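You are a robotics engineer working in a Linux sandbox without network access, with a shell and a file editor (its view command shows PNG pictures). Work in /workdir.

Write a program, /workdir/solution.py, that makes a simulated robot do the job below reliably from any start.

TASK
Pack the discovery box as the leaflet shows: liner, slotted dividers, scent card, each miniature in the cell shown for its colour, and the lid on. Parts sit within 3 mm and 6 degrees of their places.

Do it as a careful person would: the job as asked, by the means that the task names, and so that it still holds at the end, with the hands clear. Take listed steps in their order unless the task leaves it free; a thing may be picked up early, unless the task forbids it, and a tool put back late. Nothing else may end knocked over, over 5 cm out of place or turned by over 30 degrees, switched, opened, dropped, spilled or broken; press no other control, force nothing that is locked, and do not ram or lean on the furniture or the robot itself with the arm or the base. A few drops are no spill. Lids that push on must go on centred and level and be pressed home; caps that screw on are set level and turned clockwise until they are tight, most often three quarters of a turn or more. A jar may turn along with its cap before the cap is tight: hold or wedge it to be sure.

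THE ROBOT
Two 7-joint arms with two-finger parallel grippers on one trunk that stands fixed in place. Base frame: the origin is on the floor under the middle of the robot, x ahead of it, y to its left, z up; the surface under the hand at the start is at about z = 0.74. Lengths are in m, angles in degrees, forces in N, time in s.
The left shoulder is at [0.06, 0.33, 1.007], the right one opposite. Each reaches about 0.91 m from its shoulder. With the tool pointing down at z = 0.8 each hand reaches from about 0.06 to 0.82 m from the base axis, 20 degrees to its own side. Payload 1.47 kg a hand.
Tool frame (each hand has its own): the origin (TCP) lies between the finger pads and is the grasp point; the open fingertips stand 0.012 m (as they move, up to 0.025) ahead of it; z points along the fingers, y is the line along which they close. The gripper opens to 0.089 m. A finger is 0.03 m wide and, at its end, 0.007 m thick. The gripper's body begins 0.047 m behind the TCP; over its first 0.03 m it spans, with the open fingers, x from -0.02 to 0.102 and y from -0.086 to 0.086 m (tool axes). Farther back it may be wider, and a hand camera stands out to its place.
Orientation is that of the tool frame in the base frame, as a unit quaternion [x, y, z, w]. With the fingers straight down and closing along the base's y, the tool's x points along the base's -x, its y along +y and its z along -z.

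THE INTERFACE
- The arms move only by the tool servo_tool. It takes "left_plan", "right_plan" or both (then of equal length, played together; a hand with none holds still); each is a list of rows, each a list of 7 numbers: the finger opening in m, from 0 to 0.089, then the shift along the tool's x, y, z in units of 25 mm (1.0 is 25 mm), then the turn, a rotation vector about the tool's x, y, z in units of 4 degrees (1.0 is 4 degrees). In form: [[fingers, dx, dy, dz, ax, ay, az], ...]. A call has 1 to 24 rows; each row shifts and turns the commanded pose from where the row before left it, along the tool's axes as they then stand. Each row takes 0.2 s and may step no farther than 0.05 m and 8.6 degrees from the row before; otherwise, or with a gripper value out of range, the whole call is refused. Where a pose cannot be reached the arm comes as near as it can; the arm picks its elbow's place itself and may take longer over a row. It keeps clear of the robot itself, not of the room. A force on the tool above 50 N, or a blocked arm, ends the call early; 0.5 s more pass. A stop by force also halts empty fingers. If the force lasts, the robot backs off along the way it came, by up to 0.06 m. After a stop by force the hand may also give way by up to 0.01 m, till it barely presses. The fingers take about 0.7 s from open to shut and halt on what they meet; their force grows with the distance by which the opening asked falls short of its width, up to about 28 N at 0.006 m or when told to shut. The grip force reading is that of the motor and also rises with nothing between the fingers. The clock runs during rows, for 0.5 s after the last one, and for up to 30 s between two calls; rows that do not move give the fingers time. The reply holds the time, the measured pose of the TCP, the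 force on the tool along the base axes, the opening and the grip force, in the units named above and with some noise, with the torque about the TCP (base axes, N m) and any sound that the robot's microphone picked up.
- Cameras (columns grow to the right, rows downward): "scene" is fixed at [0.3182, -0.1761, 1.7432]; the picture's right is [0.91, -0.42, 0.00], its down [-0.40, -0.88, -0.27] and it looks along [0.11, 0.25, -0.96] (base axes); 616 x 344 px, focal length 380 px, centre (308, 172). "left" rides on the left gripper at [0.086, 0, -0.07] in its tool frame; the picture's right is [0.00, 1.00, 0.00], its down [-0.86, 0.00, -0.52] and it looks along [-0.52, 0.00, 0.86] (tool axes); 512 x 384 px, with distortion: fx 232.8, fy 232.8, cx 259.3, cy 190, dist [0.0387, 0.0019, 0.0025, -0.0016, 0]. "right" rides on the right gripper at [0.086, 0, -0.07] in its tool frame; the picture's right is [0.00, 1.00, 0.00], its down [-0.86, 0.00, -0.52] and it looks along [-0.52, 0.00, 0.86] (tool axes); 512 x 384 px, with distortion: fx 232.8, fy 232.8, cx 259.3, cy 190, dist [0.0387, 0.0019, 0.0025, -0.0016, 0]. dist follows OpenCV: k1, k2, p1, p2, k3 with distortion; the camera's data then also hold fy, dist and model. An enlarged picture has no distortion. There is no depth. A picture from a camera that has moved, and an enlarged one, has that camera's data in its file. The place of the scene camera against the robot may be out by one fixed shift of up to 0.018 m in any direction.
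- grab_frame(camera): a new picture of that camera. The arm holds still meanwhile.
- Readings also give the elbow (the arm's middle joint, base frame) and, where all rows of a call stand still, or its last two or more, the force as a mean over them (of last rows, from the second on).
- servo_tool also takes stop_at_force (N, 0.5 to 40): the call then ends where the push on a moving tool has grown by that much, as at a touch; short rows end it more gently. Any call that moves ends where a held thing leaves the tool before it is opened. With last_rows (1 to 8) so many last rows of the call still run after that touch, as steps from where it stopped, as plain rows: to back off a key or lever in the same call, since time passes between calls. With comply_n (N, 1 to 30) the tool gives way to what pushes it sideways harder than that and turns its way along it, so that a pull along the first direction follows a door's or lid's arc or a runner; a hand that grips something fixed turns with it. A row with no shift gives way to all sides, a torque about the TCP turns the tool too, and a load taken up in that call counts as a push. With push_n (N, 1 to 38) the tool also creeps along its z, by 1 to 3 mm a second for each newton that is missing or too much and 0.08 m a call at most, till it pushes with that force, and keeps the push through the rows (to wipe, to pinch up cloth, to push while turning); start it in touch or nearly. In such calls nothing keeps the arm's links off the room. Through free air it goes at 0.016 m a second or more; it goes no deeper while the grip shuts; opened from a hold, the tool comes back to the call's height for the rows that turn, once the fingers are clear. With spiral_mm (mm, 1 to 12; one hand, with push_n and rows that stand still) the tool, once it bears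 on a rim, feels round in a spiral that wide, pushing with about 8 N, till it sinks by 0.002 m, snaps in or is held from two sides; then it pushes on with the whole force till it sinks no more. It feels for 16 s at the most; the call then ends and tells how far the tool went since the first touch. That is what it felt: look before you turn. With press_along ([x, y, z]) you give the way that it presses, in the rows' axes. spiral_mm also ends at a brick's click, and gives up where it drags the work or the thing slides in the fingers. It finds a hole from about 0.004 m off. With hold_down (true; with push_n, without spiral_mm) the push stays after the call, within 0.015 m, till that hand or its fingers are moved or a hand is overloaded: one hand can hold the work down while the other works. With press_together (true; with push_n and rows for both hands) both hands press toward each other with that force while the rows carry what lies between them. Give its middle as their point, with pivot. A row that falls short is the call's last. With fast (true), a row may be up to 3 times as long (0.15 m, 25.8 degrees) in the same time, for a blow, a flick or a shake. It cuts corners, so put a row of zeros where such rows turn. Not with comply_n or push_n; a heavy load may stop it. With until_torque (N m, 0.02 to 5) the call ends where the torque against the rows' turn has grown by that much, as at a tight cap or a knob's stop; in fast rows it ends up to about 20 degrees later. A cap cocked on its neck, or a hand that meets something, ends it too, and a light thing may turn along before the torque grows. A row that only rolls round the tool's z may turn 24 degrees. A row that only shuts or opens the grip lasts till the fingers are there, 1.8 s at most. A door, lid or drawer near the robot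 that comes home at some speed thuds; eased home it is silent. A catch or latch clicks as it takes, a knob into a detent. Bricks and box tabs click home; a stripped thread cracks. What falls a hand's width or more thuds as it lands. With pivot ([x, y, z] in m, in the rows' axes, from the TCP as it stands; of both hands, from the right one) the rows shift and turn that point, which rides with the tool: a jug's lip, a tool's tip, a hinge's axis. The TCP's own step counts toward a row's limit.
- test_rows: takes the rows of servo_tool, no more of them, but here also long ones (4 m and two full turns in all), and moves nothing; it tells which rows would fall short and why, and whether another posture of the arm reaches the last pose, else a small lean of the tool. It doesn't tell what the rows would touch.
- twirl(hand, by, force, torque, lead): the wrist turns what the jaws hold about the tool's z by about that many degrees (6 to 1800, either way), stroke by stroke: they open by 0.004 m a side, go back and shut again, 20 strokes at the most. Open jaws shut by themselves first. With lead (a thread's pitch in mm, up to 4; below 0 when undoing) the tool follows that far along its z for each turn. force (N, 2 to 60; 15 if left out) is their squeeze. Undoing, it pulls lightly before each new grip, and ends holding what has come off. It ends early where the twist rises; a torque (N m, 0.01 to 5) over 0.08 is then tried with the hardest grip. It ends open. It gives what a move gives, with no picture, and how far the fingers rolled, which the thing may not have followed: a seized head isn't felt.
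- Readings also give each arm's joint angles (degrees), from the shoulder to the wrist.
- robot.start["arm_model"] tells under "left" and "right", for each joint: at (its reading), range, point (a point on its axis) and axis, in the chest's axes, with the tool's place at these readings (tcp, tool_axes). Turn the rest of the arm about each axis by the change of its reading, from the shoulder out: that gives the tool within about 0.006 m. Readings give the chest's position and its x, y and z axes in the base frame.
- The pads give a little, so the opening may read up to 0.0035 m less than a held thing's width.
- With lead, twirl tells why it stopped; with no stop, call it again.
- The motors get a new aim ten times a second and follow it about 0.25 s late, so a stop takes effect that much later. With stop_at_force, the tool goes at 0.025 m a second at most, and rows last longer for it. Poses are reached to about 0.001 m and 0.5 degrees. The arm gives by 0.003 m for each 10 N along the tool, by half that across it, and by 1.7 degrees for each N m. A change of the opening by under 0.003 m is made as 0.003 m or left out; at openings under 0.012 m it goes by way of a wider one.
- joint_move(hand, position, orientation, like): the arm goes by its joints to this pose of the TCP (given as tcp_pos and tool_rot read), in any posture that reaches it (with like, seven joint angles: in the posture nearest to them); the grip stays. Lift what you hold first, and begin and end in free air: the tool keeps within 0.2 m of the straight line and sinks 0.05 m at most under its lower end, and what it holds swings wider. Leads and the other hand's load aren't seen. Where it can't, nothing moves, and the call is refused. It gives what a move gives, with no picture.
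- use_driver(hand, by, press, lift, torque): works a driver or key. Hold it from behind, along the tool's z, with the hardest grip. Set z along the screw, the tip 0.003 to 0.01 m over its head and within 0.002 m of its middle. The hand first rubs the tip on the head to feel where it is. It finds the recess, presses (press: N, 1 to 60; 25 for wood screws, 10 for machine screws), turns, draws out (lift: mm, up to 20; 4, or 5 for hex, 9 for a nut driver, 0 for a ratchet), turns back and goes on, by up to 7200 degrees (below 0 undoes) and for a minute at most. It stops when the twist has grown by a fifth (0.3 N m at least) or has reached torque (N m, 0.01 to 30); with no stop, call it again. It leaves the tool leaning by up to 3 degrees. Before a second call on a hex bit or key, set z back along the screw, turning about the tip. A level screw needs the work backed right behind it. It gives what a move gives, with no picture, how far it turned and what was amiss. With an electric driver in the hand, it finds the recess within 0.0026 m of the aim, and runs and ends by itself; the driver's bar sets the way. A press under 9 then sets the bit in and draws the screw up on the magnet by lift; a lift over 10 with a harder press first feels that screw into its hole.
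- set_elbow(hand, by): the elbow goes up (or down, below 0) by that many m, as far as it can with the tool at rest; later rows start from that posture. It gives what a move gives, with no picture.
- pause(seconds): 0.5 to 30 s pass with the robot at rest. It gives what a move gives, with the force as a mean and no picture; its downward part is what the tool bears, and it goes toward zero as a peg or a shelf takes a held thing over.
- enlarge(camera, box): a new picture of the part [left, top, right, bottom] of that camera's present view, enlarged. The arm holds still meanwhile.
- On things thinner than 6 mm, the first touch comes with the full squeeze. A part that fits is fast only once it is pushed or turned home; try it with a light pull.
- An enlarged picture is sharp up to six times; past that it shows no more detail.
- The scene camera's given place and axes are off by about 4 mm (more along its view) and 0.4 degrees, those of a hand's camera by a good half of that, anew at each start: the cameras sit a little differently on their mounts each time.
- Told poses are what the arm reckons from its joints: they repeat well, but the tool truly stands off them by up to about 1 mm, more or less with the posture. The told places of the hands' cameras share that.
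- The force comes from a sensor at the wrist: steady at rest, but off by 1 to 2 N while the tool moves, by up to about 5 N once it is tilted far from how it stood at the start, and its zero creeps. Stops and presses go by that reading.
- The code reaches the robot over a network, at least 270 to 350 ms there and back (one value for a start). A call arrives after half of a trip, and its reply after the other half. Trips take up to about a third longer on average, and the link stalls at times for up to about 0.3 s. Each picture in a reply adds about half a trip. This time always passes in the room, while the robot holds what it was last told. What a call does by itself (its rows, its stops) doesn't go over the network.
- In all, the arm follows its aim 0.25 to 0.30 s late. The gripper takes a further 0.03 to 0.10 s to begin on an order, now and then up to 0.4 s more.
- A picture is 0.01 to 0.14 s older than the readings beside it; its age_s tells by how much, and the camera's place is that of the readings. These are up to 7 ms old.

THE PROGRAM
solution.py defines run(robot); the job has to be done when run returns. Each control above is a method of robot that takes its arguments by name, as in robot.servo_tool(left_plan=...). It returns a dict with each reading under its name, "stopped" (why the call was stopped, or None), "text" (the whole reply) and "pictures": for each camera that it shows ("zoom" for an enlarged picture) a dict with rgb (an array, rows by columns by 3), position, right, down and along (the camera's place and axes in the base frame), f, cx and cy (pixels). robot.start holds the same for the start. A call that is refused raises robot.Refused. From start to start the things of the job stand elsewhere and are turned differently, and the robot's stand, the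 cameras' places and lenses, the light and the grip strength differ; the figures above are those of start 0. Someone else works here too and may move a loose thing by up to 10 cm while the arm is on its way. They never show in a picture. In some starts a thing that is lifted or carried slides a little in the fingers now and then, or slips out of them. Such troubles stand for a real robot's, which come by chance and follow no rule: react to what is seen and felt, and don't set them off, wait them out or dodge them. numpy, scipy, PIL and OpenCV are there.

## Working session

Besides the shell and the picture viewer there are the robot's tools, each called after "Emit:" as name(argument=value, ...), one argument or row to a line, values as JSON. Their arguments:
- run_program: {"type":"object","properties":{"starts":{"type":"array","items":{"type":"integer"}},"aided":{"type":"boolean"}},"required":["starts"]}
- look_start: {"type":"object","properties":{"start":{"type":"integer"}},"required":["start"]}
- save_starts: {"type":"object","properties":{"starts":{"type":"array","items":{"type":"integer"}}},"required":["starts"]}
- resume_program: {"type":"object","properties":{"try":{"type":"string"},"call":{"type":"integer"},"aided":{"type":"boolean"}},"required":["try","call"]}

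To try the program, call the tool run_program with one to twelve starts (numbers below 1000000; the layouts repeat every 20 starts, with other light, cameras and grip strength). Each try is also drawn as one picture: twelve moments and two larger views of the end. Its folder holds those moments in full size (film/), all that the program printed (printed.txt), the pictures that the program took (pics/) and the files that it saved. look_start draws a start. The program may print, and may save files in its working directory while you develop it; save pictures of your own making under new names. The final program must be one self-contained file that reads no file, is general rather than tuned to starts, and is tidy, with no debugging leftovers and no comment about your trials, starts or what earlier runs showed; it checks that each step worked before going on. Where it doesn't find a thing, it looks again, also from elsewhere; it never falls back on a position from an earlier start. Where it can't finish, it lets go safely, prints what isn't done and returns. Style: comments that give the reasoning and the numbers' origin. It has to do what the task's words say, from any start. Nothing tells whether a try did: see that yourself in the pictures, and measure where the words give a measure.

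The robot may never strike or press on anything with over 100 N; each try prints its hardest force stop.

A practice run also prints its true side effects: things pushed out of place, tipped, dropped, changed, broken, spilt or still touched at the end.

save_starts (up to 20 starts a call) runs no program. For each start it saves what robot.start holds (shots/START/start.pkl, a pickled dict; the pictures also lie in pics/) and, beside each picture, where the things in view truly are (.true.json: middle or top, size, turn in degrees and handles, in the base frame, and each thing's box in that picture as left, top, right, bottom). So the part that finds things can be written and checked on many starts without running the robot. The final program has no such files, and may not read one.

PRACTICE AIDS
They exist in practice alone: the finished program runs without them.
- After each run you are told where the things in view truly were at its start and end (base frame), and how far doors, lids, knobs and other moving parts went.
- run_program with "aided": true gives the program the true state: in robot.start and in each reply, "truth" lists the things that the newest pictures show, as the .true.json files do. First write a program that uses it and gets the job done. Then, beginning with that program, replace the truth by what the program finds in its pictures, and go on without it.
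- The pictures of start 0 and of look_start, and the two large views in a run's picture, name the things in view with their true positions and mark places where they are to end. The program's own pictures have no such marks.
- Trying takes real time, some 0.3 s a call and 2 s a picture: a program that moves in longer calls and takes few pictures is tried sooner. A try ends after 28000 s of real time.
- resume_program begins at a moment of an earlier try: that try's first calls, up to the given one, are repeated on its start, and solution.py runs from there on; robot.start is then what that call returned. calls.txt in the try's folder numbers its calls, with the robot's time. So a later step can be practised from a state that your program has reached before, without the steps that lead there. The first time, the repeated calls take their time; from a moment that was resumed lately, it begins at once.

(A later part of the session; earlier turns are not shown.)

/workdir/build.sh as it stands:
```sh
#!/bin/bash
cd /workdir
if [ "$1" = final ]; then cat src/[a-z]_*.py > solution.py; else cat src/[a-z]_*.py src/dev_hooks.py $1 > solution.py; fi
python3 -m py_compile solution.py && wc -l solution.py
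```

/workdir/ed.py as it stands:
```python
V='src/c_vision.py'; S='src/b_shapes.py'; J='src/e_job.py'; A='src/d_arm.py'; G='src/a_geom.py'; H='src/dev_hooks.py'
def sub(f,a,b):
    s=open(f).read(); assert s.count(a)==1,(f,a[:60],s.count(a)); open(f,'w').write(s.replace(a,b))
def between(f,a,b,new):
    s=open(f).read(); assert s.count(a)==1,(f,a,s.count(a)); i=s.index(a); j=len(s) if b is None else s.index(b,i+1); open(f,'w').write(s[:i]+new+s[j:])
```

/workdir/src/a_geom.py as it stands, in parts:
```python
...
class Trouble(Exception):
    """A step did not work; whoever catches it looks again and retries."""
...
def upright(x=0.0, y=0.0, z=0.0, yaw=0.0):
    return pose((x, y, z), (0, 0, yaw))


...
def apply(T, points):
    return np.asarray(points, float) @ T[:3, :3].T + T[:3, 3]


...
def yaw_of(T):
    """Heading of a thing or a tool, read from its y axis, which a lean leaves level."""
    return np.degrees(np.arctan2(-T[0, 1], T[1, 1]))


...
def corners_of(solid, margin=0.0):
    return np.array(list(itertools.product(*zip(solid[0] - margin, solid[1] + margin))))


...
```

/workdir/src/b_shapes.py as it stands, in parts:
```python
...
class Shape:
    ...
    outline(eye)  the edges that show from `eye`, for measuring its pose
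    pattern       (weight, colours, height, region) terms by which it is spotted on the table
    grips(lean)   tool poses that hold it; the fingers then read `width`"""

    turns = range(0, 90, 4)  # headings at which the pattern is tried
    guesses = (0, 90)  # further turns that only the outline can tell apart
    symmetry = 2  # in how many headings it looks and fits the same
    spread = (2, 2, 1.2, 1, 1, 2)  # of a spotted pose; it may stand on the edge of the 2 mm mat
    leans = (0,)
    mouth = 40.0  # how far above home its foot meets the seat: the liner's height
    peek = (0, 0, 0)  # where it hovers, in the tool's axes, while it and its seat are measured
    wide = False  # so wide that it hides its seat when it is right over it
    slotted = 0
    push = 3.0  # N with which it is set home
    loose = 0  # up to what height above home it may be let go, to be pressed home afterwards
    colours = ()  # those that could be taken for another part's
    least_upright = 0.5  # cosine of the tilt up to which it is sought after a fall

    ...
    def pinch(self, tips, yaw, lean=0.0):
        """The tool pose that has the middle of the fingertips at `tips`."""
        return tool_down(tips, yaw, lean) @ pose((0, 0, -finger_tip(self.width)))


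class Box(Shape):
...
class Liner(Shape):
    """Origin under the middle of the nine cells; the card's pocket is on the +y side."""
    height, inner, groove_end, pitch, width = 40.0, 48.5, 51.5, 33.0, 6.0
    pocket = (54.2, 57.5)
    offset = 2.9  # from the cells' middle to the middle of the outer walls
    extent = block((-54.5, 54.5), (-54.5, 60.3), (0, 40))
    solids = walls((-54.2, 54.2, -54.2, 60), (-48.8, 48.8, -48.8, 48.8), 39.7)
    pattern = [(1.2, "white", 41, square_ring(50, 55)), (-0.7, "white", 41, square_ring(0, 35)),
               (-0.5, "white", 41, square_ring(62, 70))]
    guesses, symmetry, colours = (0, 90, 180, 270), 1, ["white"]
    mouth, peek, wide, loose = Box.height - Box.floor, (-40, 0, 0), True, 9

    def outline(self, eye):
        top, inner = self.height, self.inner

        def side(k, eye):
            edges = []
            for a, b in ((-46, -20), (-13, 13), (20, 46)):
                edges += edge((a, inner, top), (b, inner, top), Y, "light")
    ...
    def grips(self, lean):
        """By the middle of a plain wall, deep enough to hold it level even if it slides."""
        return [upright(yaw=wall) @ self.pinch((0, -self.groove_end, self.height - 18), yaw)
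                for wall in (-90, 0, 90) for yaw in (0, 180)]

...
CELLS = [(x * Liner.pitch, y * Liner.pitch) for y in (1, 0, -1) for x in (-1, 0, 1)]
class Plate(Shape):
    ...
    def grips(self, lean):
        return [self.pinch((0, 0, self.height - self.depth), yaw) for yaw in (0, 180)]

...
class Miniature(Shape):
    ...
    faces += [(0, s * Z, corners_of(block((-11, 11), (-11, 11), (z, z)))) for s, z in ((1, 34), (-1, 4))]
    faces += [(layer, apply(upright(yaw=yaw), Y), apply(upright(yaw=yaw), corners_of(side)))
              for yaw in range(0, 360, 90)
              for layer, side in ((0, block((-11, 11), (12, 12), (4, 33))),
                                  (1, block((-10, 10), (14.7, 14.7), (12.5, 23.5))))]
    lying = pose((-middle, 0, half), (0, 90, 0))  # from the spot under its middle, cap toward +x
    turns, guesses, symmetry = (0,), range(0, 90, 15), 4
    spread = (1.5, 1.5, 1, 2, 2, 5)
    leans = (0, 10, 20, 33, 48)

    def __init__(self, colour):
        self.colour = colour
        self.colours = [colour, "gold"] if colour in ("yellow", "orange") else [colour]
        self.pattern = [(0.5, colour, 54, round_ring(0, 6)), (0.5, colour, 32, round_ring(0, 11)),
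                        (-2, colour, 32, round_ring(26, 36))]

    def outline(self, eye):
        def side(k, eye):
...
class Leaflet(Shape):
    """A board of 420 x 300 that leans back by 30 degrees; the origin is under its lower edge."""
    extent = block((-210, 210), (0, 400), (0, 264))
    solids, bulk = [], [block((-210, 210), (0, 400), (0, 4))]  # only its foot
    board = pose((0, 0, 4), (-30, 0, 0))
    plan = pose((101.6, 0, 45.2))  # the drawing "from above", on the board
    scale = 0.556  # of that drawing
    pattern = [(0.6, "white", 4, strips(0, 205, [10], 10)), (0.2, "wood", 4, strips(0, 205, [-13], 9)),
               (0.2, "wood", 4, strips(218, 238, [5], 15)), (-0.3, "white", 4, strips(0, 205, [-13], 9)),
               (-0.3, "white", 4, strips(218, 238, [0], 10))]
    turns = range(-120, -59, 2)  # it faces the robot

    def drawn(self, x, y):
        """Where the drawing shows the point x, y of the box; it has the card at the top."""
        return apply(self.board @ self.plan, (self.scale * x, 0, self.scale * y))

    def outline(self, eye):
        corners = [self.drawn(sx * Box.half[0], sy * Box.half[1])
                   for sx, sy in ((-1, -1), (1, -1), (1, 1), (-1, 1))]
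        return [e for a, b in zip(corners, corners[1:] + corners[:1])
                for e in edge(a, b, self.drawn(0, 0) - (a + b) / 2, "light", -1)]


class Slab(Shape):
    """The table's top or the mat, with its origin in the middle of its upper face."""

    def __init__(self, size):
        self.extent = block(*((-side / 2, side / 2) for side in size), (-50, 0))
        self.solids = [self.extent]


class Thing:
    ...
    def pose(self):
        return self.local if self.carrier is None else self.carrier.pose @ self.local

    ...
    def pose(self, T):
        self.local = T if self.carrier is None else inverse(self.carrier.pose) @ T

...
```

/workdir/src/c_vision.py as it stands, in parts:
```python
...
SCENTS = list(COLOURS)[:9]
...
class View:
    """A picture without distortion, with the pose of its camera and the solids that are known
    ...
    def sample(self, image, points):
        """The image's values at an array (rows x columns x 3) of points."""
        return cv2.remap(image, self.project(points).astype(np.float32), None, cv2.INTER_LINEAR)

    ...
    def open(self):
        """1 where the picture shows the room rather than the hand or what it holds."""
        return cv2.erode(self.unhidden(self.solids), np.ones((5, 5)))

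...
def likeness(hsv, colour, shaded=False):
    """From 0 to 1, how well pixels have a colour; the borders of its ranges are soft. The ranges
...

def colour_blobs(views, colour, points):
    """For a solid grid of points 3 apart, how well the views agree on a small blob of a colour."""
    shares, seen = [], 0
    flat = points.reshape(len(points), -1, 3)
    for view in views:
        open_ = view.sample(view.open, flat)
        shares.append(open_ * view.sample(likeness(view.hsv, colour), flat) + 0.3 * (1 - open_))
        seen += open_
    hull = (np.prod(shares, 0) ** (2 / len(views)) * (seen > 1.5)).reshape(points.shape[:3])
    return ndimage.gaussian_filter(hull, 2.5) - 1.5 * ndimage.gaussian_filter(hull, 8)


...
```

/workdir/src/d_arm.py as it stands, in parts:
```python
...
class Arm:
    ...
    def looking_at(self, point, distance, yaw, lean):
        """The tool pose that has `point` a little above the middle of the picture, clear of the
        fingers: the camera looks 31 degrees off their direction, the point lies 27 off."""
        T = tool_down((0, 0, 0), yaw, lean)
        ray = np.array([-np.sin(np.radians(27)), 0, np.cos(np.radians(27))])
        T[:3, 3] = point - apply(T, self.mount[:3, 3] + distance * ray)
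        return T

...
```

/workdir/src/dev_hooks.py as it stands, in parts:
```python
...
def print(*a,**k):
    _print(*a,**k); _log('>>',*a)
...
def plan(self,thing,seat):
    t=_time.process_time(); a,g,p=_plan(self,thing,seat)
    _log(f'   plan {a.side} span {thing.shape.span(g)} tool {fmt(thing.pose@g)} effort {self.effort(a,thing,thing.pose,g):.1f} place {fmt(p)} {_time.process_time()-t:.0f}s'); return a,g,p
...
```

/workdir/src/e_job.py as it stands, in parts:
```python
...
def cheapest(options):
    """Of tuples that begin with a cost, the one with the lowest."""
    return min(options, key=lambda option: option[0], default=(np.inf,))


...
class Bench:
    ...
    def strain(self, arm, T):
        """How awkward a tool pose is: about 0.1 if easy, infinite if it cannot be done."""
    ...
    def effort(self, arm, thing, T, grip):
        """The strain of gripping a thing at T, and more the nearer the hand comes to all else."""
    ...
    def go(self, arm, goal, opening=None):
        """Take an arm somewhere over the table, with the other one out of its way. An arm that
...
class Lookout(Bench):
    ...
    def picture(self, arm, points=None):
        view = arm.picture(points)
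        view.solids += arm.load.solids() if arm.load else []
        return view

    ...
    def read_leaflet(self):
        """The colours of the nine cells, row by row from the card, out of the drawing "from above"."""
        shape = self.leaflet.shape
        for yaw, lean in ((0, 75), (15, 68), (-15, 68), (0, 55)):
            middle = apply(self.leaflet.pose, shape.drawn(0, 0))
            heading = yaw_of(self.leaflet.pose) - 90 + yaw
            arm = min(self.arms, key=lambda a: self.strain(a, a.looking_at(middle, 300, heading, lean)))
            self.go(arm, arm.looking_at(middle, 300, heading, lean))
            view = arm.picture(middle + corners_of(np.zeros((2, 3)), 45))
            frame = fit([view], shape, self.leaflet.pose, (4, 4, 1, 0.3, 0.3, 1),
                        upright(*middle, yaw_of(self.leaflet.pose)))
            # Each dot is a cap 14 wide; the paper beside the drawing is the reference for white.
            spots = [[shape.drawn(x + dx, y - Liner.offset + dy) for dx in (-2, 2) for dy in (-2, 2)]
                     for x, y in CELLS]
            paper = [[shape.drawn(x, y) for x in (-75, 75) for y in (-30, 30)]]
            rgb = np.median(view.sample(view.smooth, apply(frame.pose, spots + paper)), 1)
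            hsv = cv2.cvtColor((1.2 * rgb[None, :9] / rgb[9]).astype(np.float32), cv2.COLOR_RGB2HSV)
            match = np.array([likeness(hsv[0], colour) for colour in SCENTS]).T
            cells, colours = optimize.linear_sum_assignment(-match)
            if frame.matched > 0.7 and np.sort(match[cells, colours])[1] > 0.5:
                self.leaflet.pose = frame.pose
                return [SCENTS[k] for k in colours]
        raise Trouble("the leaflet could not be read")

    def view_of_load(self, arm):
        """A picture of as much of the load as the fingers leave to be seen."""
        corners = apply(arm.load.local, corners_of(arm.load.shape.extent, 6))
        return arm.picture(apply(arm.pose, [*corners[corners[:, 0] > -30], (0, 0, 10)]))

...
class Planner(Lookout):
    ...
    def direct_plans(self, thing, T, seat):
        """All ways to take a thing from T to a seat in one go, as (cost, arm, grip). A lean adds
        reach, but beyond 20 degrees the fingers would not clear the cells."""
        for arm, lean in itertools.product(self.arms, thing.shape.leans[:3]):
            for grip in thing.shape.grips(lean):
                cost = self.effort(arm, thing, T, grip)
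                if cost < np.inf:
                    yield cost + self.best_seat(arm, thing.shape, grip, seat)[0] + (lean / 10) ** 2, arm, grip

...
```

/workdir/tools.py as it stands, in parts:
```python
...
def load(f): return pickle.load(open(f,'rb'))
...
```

View /workdir/v/a.png

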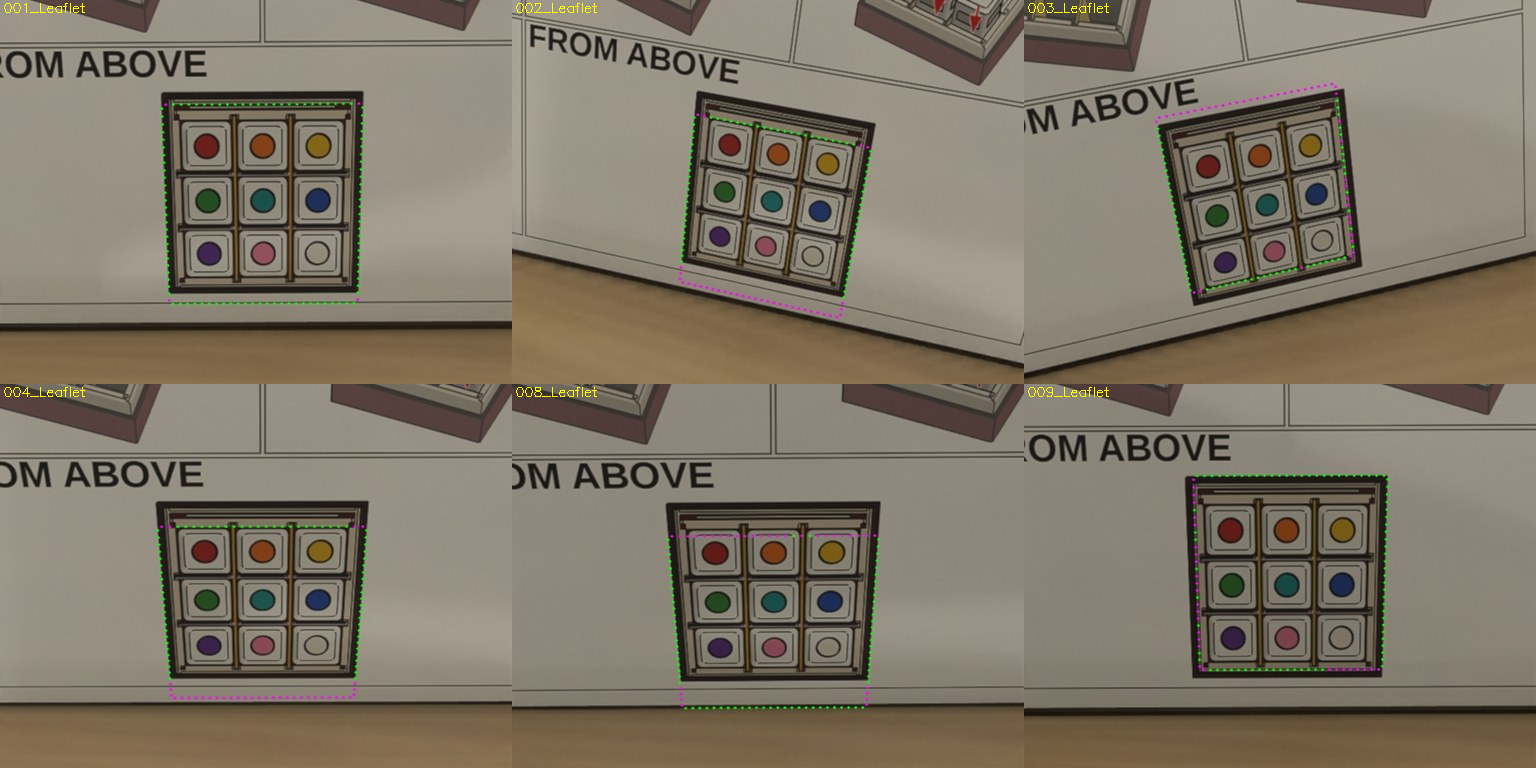

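```bash
cd /workdir && cat > e6.py <<'E'
from ed import *
between(S,"    plan = pose((101.6, 0, 45.2))","    pattern = [(0.6, \"white\", 4",'''    plan = board @ pose((101.6, 0, 45.2))  # the middle of the drawing "from above"
''')
between(S,"\n    def drawn(self, x, y):","class Slab(Shape):","\n\n")
between(J,"        shape = self.leaflet.shape\n        for yaw, lean in ((0, 75)","    def view_of_load",'''        plan = self.leaflet.pose @ Leaflet.plan
        for yaw, lean in ((0, 75), (15, 68), (-15, 68), (0, 55)):
            _, arm, T = cheapest((self.strain(arm, T), arm, T) for arm in self.arms
                                 for T in [arm.looking_at(plan[:3, 3], 300, yaw_of(plan) - 90 + yaw, lean)])
            self.go(arm, T)
            colours = colours_drawn(arm.picture(plan[:3, 3] + corners_of(np.zeros((2, 3)), 45)), plan)
            if colours:
                return colours
        raise Trouble("the leaflet could not be read")

''')
sub(V,'''def colour_blobs(views, colour, points):''','''def colours_drawn(view, plan):
    """The cells' colours in the leaflet's drawing round the pose `plan`; None if they are unclear.
    The drawing has the card at the top, and the box is its only wide, closed dark frame."""
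    x, z = np.meshgrid(*2 * [np.arange(-58, 58, 0.25)])
    sheet = view.sample(view.smooth, apply(plan, np.dstack([x, 0 * x, z])))
    paper = np.percentile(sheet, 65, (0, 1))
    box = ndimage.minimum_filter(ndimage.binary_fill_holes(sheet[..., 1] < 0.55 * paper[1]), 81)
    if not box.any():
        return None
    low, high = np.argwhere(box).min(0) - 40, np.argwhere(box).max(0) + 40
    dots = (low + high + (np.array(CELLS) - (0, Liner.offset))[:, ::-1] / Box.half[::-1] * (high - low)) / 2
    rgb = np.array([sheet[i - 5:i + 6, j - 5:j + 6].mean((0, 1)) for i, j in dots.astype(int)])
    hsv = cv2.cvtColor((1.2 * rgb[None] / paper).astype(np.float32), cv2.COLOR_RGB2HSV)[0]
    match = np.array([likeness(hsv, colour) for colour in SCENTS]).T
    cells, colours = optimize.linear_sum_assignment(-match)
    return [SCENTS[k] for k in colours] if np.sort(match[cells, colours])[1] > 0.5 else None


def colour_blobs(views, colour, points):''')
# leaning grips for the liner
sub(S,'''    leans = (0,)
''','''    leans = (0,)  # of the fingers that hold it; a lean adds reach
    seating_lean = 0  # up to which it can go straight into its seat
''')
sub(S,"    leans = (0, 10, 20, 33, 48)\n","    leans, seating_lean = (0, 10, 20, 33, 48), 20  # with more, the fingers do not clear the cells\n")
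sub(S,'''    guesses, symmetry, colours = (0, 90, 180, 270), 1, ["white"]
''','''    guesses, symmetry, colours, leans = (0, 90, 180, 270), 1, ["white"], (0, 20, 35)
''')
sub(S,"self.pinch((0, -self.groove_end, self.height - 18), yaw)","self.pinch((0, -self.groove_end, self.height - 18), yaw, lean)")
between(J,'''        """All ways to take a thing from T to a seat in one go''',"                cost = self.effort(arm, thing, T, grip)",'''        """All ways to take a thing from T to a seat in one go, as (cost, arm, grip)."""
        for arm, lean in itertools.product(self.arms, thing.shape.leans):
            for grip in thing.shape.grips(lean) if lean <= thing.shape.seating_lean else ():
''')
E
python3 e6.py && ./build.sh && sed -n '/^class Leaflet/,/^class Slab/p' src/b_shapes.py && sed -n 40,50p dev.py && cat > te.py <<'E'
from dev import *
bad=0;n=0;worst=[]
for f in sorted(glob.glob('runs/*/fits/*_Leaflet.pkl')):
    d=pickle.load(open(f,'rb')); w=d['views'][0]; T=w['told']
    v=View(dict(rgb=cv2.imdecode(w['rgb'],1),f=w['focal'][0],fy=w['focal'][1],cx=w['centre'][0],cy=w['centre'][1],position=T[:3,3]/1000,right=T[:3,0],down=T[:3,1],along=T[:3,2]))
    for sh in [(0,0),(7,5),(-7,-5)]:
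        c=colours_drawn(v,d['guess']@upright(*sh)@Leaflet.plan); n+=1
        if c!=SCENTS: bad+=1; print(f,sh,c)
print(n,bad)
E
python3 te.py | tail -20; grep -h "not where it was" runs/*/log.txt | sort | uniq -c; grep -h "does not show under" runs/*/log.txt | sort | uniq -c
```

```text
2533 solution.py
class Leaflet(Shape):
    """A board of 420 x 300 that leans back by 30 degrees; the origin is under its lower edge."""
    extent = block((-210, 210), (0, 400), (0, 264))
    solids, bulk = [], [block((-210, 210), (0, 400), (0, 4))]  # only its foot
    board = pose((0, 0, 4), (-30, 0, 0))
    plan = board @ pose((101.6, 0, 45.2))  # the middle of the drawing "from above"
    pattern = [(0.6, "white", 4, strips(0, 205, [10], 10)), (0.2, "wood", 4, strips(0, 205, [-13], 9)),
               (0.2, "wood", 4, strips(218, 238, [5], 15)), (-0.3, "white", 4, strips(0, 205, [-13], 9)),
               (-0.3, "white", 4, strips(218, 238, [0], 10))]
    turns = range(-120, -59, 2)  # it faces the robot


class Slab(Shape):
    if nm=='Plate': sh=CARD if a['length']==85 else BLACK_DIVIDER if a['colour']=='black' else YELLOW_DIVIDER
    elif nm=='Miniature': sh=Miniature(a['colour'])
    elif nm=='Rack': 
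        b=Bench(type('R',(),dict(start=pickle.load(open('shots/0/start.pkl','rb'))))); sh=b.rack.shape
        for t in b.plates[:5-a['n']]: t.carrier=None
    else: sh=globals()[nm]()
    d['views']=vs; d['shape']=sh
    return d
def load_views(ws):
    vs=[]
    for w in ws:
423 0
     17 >> The liner is not where it was; looking for it.
      5 >> The orange miniature is not where it was; looking for it.
      5 >> The rack is not where it was; looking for it.
      2 >> The red miniature is not where it was; looking for it.
      1 >> The white miniature is not where it was; looking for it.
```

```bash
cd /workdir && for s in 805 813; do echo "=== $s"; sed -n '/^DROP/,$p' runs/041_start$s/log.txt | grep -v -E "spot|joint_move|^locate|^examine|^overview|^line_up" | sed -E 's/ d=\[[^]]*\]//; s/dQ=\[[^]]*\] //; s/ j=\[[^]]*\]//; s/Plate //' | cut -c1-170 | head -75; done
```

```text
=== 805
DROP scent card at [566.0 106.5 925.0 yaw -167.6 tilt 0.7] k=13/23
>> Trouble: the scent card slipped out of the fingers.
   loose045 m=1.00 n=164 [638.7 171.2 743.0 yaw 3.3 tilt 88.7] merit 1.13 mid [615. 155. 744.] slots 0.00
   loose046 m=1.00 n=164 [638.3 171.8 742.2 yaw 3.8 tilt 88.9] merit 1.13 mid [614. 155. 743.] slots 0.00
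   heading -2.34
   TRUE [([0.614, 0.155, 0.742], -55.0, 91)]
rescue_card c240
   route 5 edge 302.0 card [614.5 155.3 742.8] None 3s
   route 9 edge 302.0 card [614.5 155.3 742.8] [(6, 80, [546.0, 190.0], 2), (2, 140, [406.0, 185.0], 2), (2, 95, [311.0, 181.0], 2)] 0s
clear_away purple miniature c253
   fit047 Miniature m=0.97 n=90 [503.3 146.9 740.7 yaw 44.5 tilt 0.5] 
pick left purple miniature  c256 [509.2 145.1 876.4 yaw 149.8 tilt 0.2]
   feel l 835>808 short=0.0 err=[1.2, 0.2, -0.0] dF=[-0.1, -0.2, 0.5] gap=23.6 c258
   feel l 808>828 short=0.0 err=[0.5, 0.3, -0.3] dF=[-0.1, 0.4, -1.4] gap=15.2 c260
put_aside left c260 [503.4 147.5 827.3 yaw 164.4 tilt 0.6]
set_down left  c260 [503.4 147.5 827.3 yaw 164.4 tilt 0.6]
   feel l 877>823 short=0.0 err=[1.1, 0.3, 0.4] dF=[-0.1, 0.1, 0.2] gap=15.2 c262
   feel l 823>799 short=7.2 err=[0.8, -0.1, 7.2] dF=[0.1, -0.4, 0.5] gap=15.2 c263
   route 5 edge 302.0 card [614.5 155.3 742.8] [(6, 80, [546.0, 190.0], 2), (2, 140, [406.0, 185.0], 2), (2, 95, [311.0, 181.0], 2)] 1s
shove   c265
   feel l 829>774 short=0.0 err=[0.5, 0.4, 0.1] dF=[-0.4, 0.4, -0.4] gap=0.0 c267
   feel l 775>760 short=3.1 err=[0.4, 0.4, 3.1] dF=[0.3, -0.1, 0.6] gap=0.0 c269
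   fit048 m=0.52 n=164 [551.1 156.5 742.4 yaw -175.7 tilt 89.0] 
>> Trouble: the scent card has not gone where it was pushed.
   loose049 m=0.92 n=164 [552.5 137.1 742.9 yaw -176.1 tilt 87.6] merit 1.06 mid [551. 166. 742.] slots 0.00
   heading 2.83
   TRUE [([0.55, 0.166, 0.742], 4.0, 92)]
rescue_card c282
   route 5 edge 304.0 card [550.5 166.  741.7] [(1, 5, [550.0, 171.0], 4), (2, 145, [406.0, 161.0], 4), (2, 90, [316.0, 155.0], 4), (1, 30, [314.0, 185.0], 4)] 1s
shove   c295
   feel l 831>776 short=0.0 err=[0.0, 0.0, 0.0] dF=[-0.1, -0.5, 0.1] gap=0.0 c298
   feel l 777>762 short=5.2 err=[-0.6, 0.2, 5.2] dF=[0.2, -0.4, -0.2] gap=0.0 c300
   fit050 m=1.00 n=164 [552.4 137.5 743.2 yaw 174.3 tilt 87.8] 
   route 5 edge 304.0 card [550.4 166.4 742.1] [(2, 75, [476.0, 161.0], 4), (6, 110, [402.0, 92.0], 83), (4, 125, [333.0, 181.0], 172), (0, 20, [313.0, 184.0], 172)] 1s
shove   c307
   feel l 829>774 short=0.0 err=[0.1, -0.6, 0.1] dF=[0.1, 0.7, 0.1] gap=0.0 c310
   feel l 775>760 short=5.0 err=[-0.2, -0.5, 5.0] dF=[0.1, -0.1, 0.4] gap=0.0 c312
   fit051 m=1.00 n=164 [476.8 137.6 743.9 yaw -174.5 tilt 87.6] 
   route 5 edge 304.0 card [475.  166.5 742.7] [(6, 15, [460.0, 164.0], 14), (2, 150, [315.0, 127.0], 14)] 1s
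shove   c318
   feel l 829>774 short=0.0 err=[-0.1, -0.0, 0.3] dF=[-0.2, -0.3, 0.1] gap=0.0 c320
   feel l 775>760 short=4.4 err=[0.3, 0.2, 4.4] dF=[0.0, 0.1, 0.2] gap=0.0 c322
   fit052 m=1.00 n=164 [467.1 136.4 743.3 yaw -164.3 tilt 87.5] 
   route 5 edge 304.0 card [459.7 164.4 742. ] [(2, 150, [315.0, 126.0], 15)] 1s
shove   c328
   feel l 829>774 short=0.0 err=[-0.1, -0.6, 0.6] dF=[0.4, 0.1, 0.7] gap=0.0 c330
   feel l 775>760 short=4.3 err=[0.0, -0.1, 4.3] dF=[-0.5, 0.3, 0.0] gap=0.0 c332
   fit053 m=1.00 n=164 [324.0 97.8 742.4 yaw -143.9 tilt 89.6] 
scoop right   c340 [330.8 -401.3 1059.7 yaw -179.9 tilt 0.3]
   feel r 836>776 short=0.0 err=[-0.2, 1.0, 0.8] dF=[-0.2, -0.3, 0.3] gap=27.6 c345
   feel r 776>758 short=0.0 err=[-0.2, 1.6, 1.8] dF=[-0.3, 0.2, 0.0] gap=27.6 c346
>> Trouble: the fingers did not get under the scent card.
   loose054 m=0.63 n=164 [326.5 96.1 742.3 yaw -135.3 tilt 89.1] merit 0.68 mid [317. 124. 742.] slots 0.00
   heading 5.40
   TRUE [([0.319, 0.114, 0.741], 19.0, 90)]
   loose055 m=0.63 n=164 [326.1 96.0 741.1 yaw 8.4 tilt 89.2] merit 0.68 mid [317. 123. 742.] slots 0.00
   heading 4.42
   TRUE [([0.319, 0.114, 0.741], 19.0, 90)]
   loose056 m=0.61 n=164 [326.4 96.3 741.2 yaw -14.7 tilt 89.3] merit 0.67 mid [317. 124. 742.] slots 0.00
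   heading 4.14
   TRUE [([0.319, 0.114, 0.741], 19.0, 90)]
rescue_card c396
scoop right   c410 [419.4 0.1 1069.7 yaw -179.9 tilt 25.5]
   feel r 835>776 short=0.0 err=[-0.8, 0.9, -0.4] dF=[0.0, -0.2, 0.2] gap=27.6 c420
   feel r 776>757 short=0.0 err=[-0.9, 1.0, -0.2] dF=[0.2, 0.6, 0.0] gap=27.6 c421
>> Trouble: the fingers did not get under the scent card.
   loose057 m=1.00 n=164 [329.6 86.8 742.2 yaw 39.5 tilt 89.6] merit 0.90 mid [320. 114. 742.] slots 0.00
   heading 3.35
   TRUE [([0.319, 0.114, 0.741], 19.0, 90)]
rescue_card c434
   route 5 edge 302.0 card [320.1 114.2 742. ] [(3, 20, [314.0, 133.0], -161)] 0s
shove   c448
   feel l 829>774 short=0.0 err=[0.6, -0.2, 0.6] dF=[-0.4, 0.0, -0.2] gap=0.0 c451
   feel l 775>760 short=3.6 err=[0.9, 0.3, 3.6] dF=[0.2, 0.1, -0.3] gap=0.0 c453
   fit058 m=1.00 n=164 [324.1 101.8 742.1 yaw 62.7 tilt 89.8] 
=== 813
DROP scent card at [541.4 16.9 926.3 yaw 155.8 tilt 0.2] k=17/23
>> Trouble: the scent card slipped out of the fingers.
   loose035 m=1.00 n=144 [544.2 33.3 743.2 yaw -25.5 tilt 89.3] merit 1.09 mid [558.  59. 744.] slots 0.00
   loose036 m=0.89 n=155 [544.4 34.0 744.8 yaw -37.1 tilt 88.4] merit 0.99 mid [558.  60. 744.] slots 0.00
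   heading 2.05
   TRUE [([0.556, 0.059, 0.743], -28.0, 90)]
rescue_card c202
   route 5 edge 252.0 card [558.1  59.6 744. ] None 0s
   route 9 edge 252.0 card [558.1  59.6 744. ] [(0, 15, [545.0, 67.0], 152), (4, 10, [536.0, 71.0], 159), (2, 85, [615.0, 40.0], 159), (7, 115, [579.0, 139.0], -119), (3,
clear_away green miniature c215
   fit037 Miniature m=1.00 n=101 [657.6 128.2 740.9 yaw 27.7 tilt 0.2] 
pick left green miniature  c218 [664.9 125.6 875.2 yaw 150.1 tilt 0.2]
   feel l 835>808 short=0.0 err=[-0.8, -0.1, -0.1] dF=[0.1, 0.5, -0.2] gap=23.7 c220
   feel l 808>828 short=0.0 err=[-0.5, 0.4, 0.0] dF=[-0.2, -0.5, -0.8] gap=14.3 c222
put_aside left c222 [657.4 128.5 827.9 yaw 162.8 tilt 0.2]
set_down left  c222 [657.4 128.5 827.9 yaw 162.8 tilt 0.2]
   feel l 877>823 short=0.0 err=[-0.9, -0.4, -0.7] dF=[0.3, -0.1, -0.4] gap=14.3 c224
   feel l 823>799 short=8.6 err=[-0.4, -0.3, 8.6] dF=[0.5, -0.1, 0.7] gap=14.3 c225
   route 5 edge 252.0 card [558.1  59.6 744. ] None 0s
   route 9 edge 252.0 card [558.1  59.6 744. ] [(0, 15, [545.0, 67.0], 152), (4, 10, [536.0, 71.0], 159), (2, 85, [615.0, 40.0], 159), (7, 115, [579.0, 139.0], -119), (3,
clear_away purple miniature c227
   fit038 Miniature m=0.99 n=121 [408.4 84.1 741.7 yaw 75.0 tilt 0.2] 
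pick left purple miniature  c229 [413.1 81.2 877.9 yaw 150.1 tilt 0.1]
   feel l 835>809 short=0.0 err=[0.1, -0.2, 0.4] dF=[0.3, 0.3, 0.1] gap=24.4 c231
   feel l 809>829 short=0.0 err=[0.1, -0.1, 0.5] dF=[0.0, 0.1, -0.6] gap=14.3 c233
put_aside left c233 [408.3 84.0 829.2 yaw 149.7 tilt 0.2]
set_down left  c233 [408.3 84.0 829.2 yaw 149.7 tilt 0.2]
   feel l 878>824 short=0.0 err=[-0.3, 0.4, -0.2] dF=[-0.3, -0.2, 0.1] gap=14.3 c235
   feel l 824>800 short=7.7 err=[-0.2, 0.4, 7.7] dF=[0.7, -0.1, 0.4] gap=14.3 c236
   route 5 edge 252.0 card [558.1  59.6 744. ] None 0s
   route 9 edge 252.0 card [558.1  59.6 744. ] [(0, 15, [545.0, 67.0], 152), (4, 10, [536.0, 71.0], 159), (2, 85, [615.0, 40.0], 159), (7, 115, [579.0, 139.0], -119), (3,
shove   c238
   feel r 831>776 short=0.0 err=[-0.8, 0.6, 0.0] dF=[-0.1, -0.2, -0.2] gap=0.0 c242
   feel r 776>762 short=4.5 err=[-0.6, 0.3, 4.5] dF=[0.4, 0.4, 0.3] gap=0.0 c244
   fit039 m=0.82 n=164 [532.1 39.3 742.8 yaw 135.5 tilt 88.5] 
   route 5 edge 252.0 card [545.8  64.8 743.6] None 0s
   route 9 edge 252.0 card [545.8  64.8 743.6] [(0, 20, [528.0, 74.0], 152), (4, 15, [514.0, 80.0], 162), (0, 30, [486.0, 89.0], 162), (6, 25, [510.0, 85.0], -180), (0, 1
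clear_away purple miniature c251
   fit040 Miniature m=1.00 n=86 [318.0 50.4 741.2 yaw 0.3 tilt 0.6] 
pick left purple miniature  c254 [323.3 47.2 875.2 yaw 150.5 tilt 0.2]
   feel l 835>808 short=0.0 err=[-0.4, 0.2, 0.0] dF=[0.1, -0.1, -0.1] gap=24.4 c256
   feel l 808>828 short=0.0 err=[-0.2, 0.4, 0.2] dF=[-0.4, 0.0, -0.7] gap=14.8 c258
put_aside left c258 [318.1 50.1 828.3 yaw 150.2 tilt 0.5]
set_down left  c258 [318.1 50.1 828.3 yaw 150.2 tilt 0.5]
   feel l 877>823 short=0.0 err=[-0.0, 0.8, 0.7] dF=[-0.1, -0.2, 0.1] gap=14.8 c260
   feel l 823>799 short=9.1 err=[0.6, 0.1, 9.1] dF=[0.5, -0.2, 0.5] gap=14.8 c261
   route 5 edge 252.0 card [545.8  64.8 743.6] None 0s
   route 9 edge 252.0 card [545.8  64.8 743.6] [(0, 20, [528.0, 74.0], 152), (4, 15, [514.0, 80.0], 162), (0, 30, [486.0, 89.0], 162), (6, 25, [510.0, 85.0], -180), (0, 1
clear_away yellow miniature c263
   fit041 Miniature m=1.00 n=94 [399.3 8.9 741.1 yaw 41.5 tilt 4.6] 
pick left yellow miniature  c265 [399.2 7.2 877.0 yaw 149.9 tilt 0.2]
   feel l 837>808 short=0.0 err=[0.0, 0.2, -0.1] dF=[-0.2, -0.1, -0.2] gap=24.4 c267
   feel l 808>828 short=0.0 err=[-0.4, 0.3, 0.1] dF=[-0.4, 0.0, -1.0] gap=14.8 c269
put_aside left c269 [393.6 9.9 827.9 yaw 131.6 tilt 4.7]
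set_down left  c269 [393.6 9.9 827.9 yaw 131.6 tilt 4.7]
   feel l 877>823 short=0.0 err=[-0.5, 0.4, -0.8] dF=[0.0, -0.5, 0.6] gap=14.8 c271
   feel l 823>799 short=7.8 err=[-0.7, 0.1, 7.8] dF=[0.0, -0.3, 0.5] gap=14.8 c272
   route 5 edge 252.0 card [545.8  64.8 743.6] None 0s
   route 9 edge 252.0 card [545.8  64.8 743.6] [(0, 20, [528.0, 74.0], 152), (4, 15, [514.0, 80.0], 162), (0, 30, [486.0, 89.0], 162), (6, 25, [510.0, 85.0], -180), (0, 1
shove   c274
   feel r 831>776 short=0.0 err=[0.3, 0.7, -0.3] dF=[0.2, 0.0, 0.1] gap=0.0 c278
   feel r 776>762 short=4.1 err=[-0.0, 0.7, 4.1] dF=[0.0, 0.1, 0.4] gap=0.0 c280
   fit042 m=0.86 n=164 [515.8 48.1 742.6 yaw 153.5 tilt 89.0] 
   route 5 edge 252.0 card [529.7  73.5 743.1] [(0, 85, [455.0, 114.0], 151), (7, 15, [461.0, 128.0], 162), (4, 30, [431.0, 132.0], -176), (0, 140, [292.0, 123.0], -176),
shove   c287
   feel l 831>776 short=0.0 err=[-0.2, 0.9, -0.6] dF=[-0.1, 0.0, 0.2] gap=0.0 c292
   feel l 776>762 short=4.4 err=[0.2, 1.0, 4.4] dF=[0.1, 0.2, 0.0] gap=0.0 c294
   fit043 m=0.77 n=164 [443.2 91.8 744.5 yaw 6.0 tilt 88.4] 
   route 5 edge 252.0 card [457.7 116.8 743.7] [(7, 15, [464.0, 130.0], 161), (4, 30, [434.0, 135.0], -178), (0, 145, [290.0, 129.0], -178), (0, 30, [260.0, 128.0], -178)
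shove   c300
   feel l 831>776 short=0.0 err=[0.6, 0.0, 0.0] dF=[0.0, -0.1, -0.2] gap=0.0 c303
   feel l 776>762 short=4.3 err=[0.1, -0.4, 4.3] dF=[0.2, -0.2, 0.3] gap=0.0 c305
   fit044 m=0.59 n=164 [449.0 100.5 743.8 yaw -3.6 tilt 88.0] 
>> Trouble: the scent card has not gone where it was pushed.
   loose045 m=1.00 n=164 [444.3 92.0 743.6 yaw 16.8 tilt 89.0] merit 1.13 mid [459. 117. 743.] slots 0.00
```

```bash
cd /workdir && ls && wc -l src/*.py && cat build.sh && ls runs | tail -30
```

```text
__pycache__
build.sh
dev.py
drop.py
drop2.py
drop3.py
drop4.py
e1.py
e2.py
e3.py
e4.py
e5.py
e6.py
e_left.npy
e_right.npy
ed.py
exp0.py
exp1.py
exp2.py
exp3.py
exp4.py
exp5.py
lg.py
lib0.py
linertest.py
linertest2.py
linertest3.py
m1.py
m2.py
m3.py
meas.py
mont.py
mt.py
old
pics
rec.py
runs
shim.py
shots
slide.py
solution.py
src
start0
sv
t1.py
t10.py
t11.py
t12.py
t13.py
t14.py
t15.py
t16.py
t17.py
t18.py
t19.py
t2.py
t20.py
t21.py
t22.py
t23.py
t24.py
t25.py
t26.py
t27.py
t28.py
t29.py
t3.py
t30.py
t31.py
t32.py
t33.py
t4.py
t5.py
t6.py
t7.py
t8.py
t9.py
tb.py
tc.py
td.py
te.py
tools.py
v
   117 src/a_geom.py
   482 src/b_shapes.py
   513 src/c_vision.py
   247 src/d_arm.py
   113 src/dev_hooks.py
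  1061 src/e_job.py
  2533 total
#!/bin/bash
cd /workdir
if [ "$1" = final ]; then cat src/[a-z]_*.py > solution.py; else cat src/[a-z]_*.py src/dev_hooks.py $1 > solution.py; fi
python3 -m py_compile solution.py && wc -l solution.py
031_start703
031_start704
031_start705
031_start706
031_start707
031_start708
031_start709
031_start710
031_start715
032_start715
033_start715
034_start715
035_start715
036_start715
037_start715
038_start715
039_start715
040_start715
041_start800
041_start802
041_start803
041_start804
041_start805
041_start806
041_start808
041_start809
041_start813
041_start814
041_start815
041_start819
```

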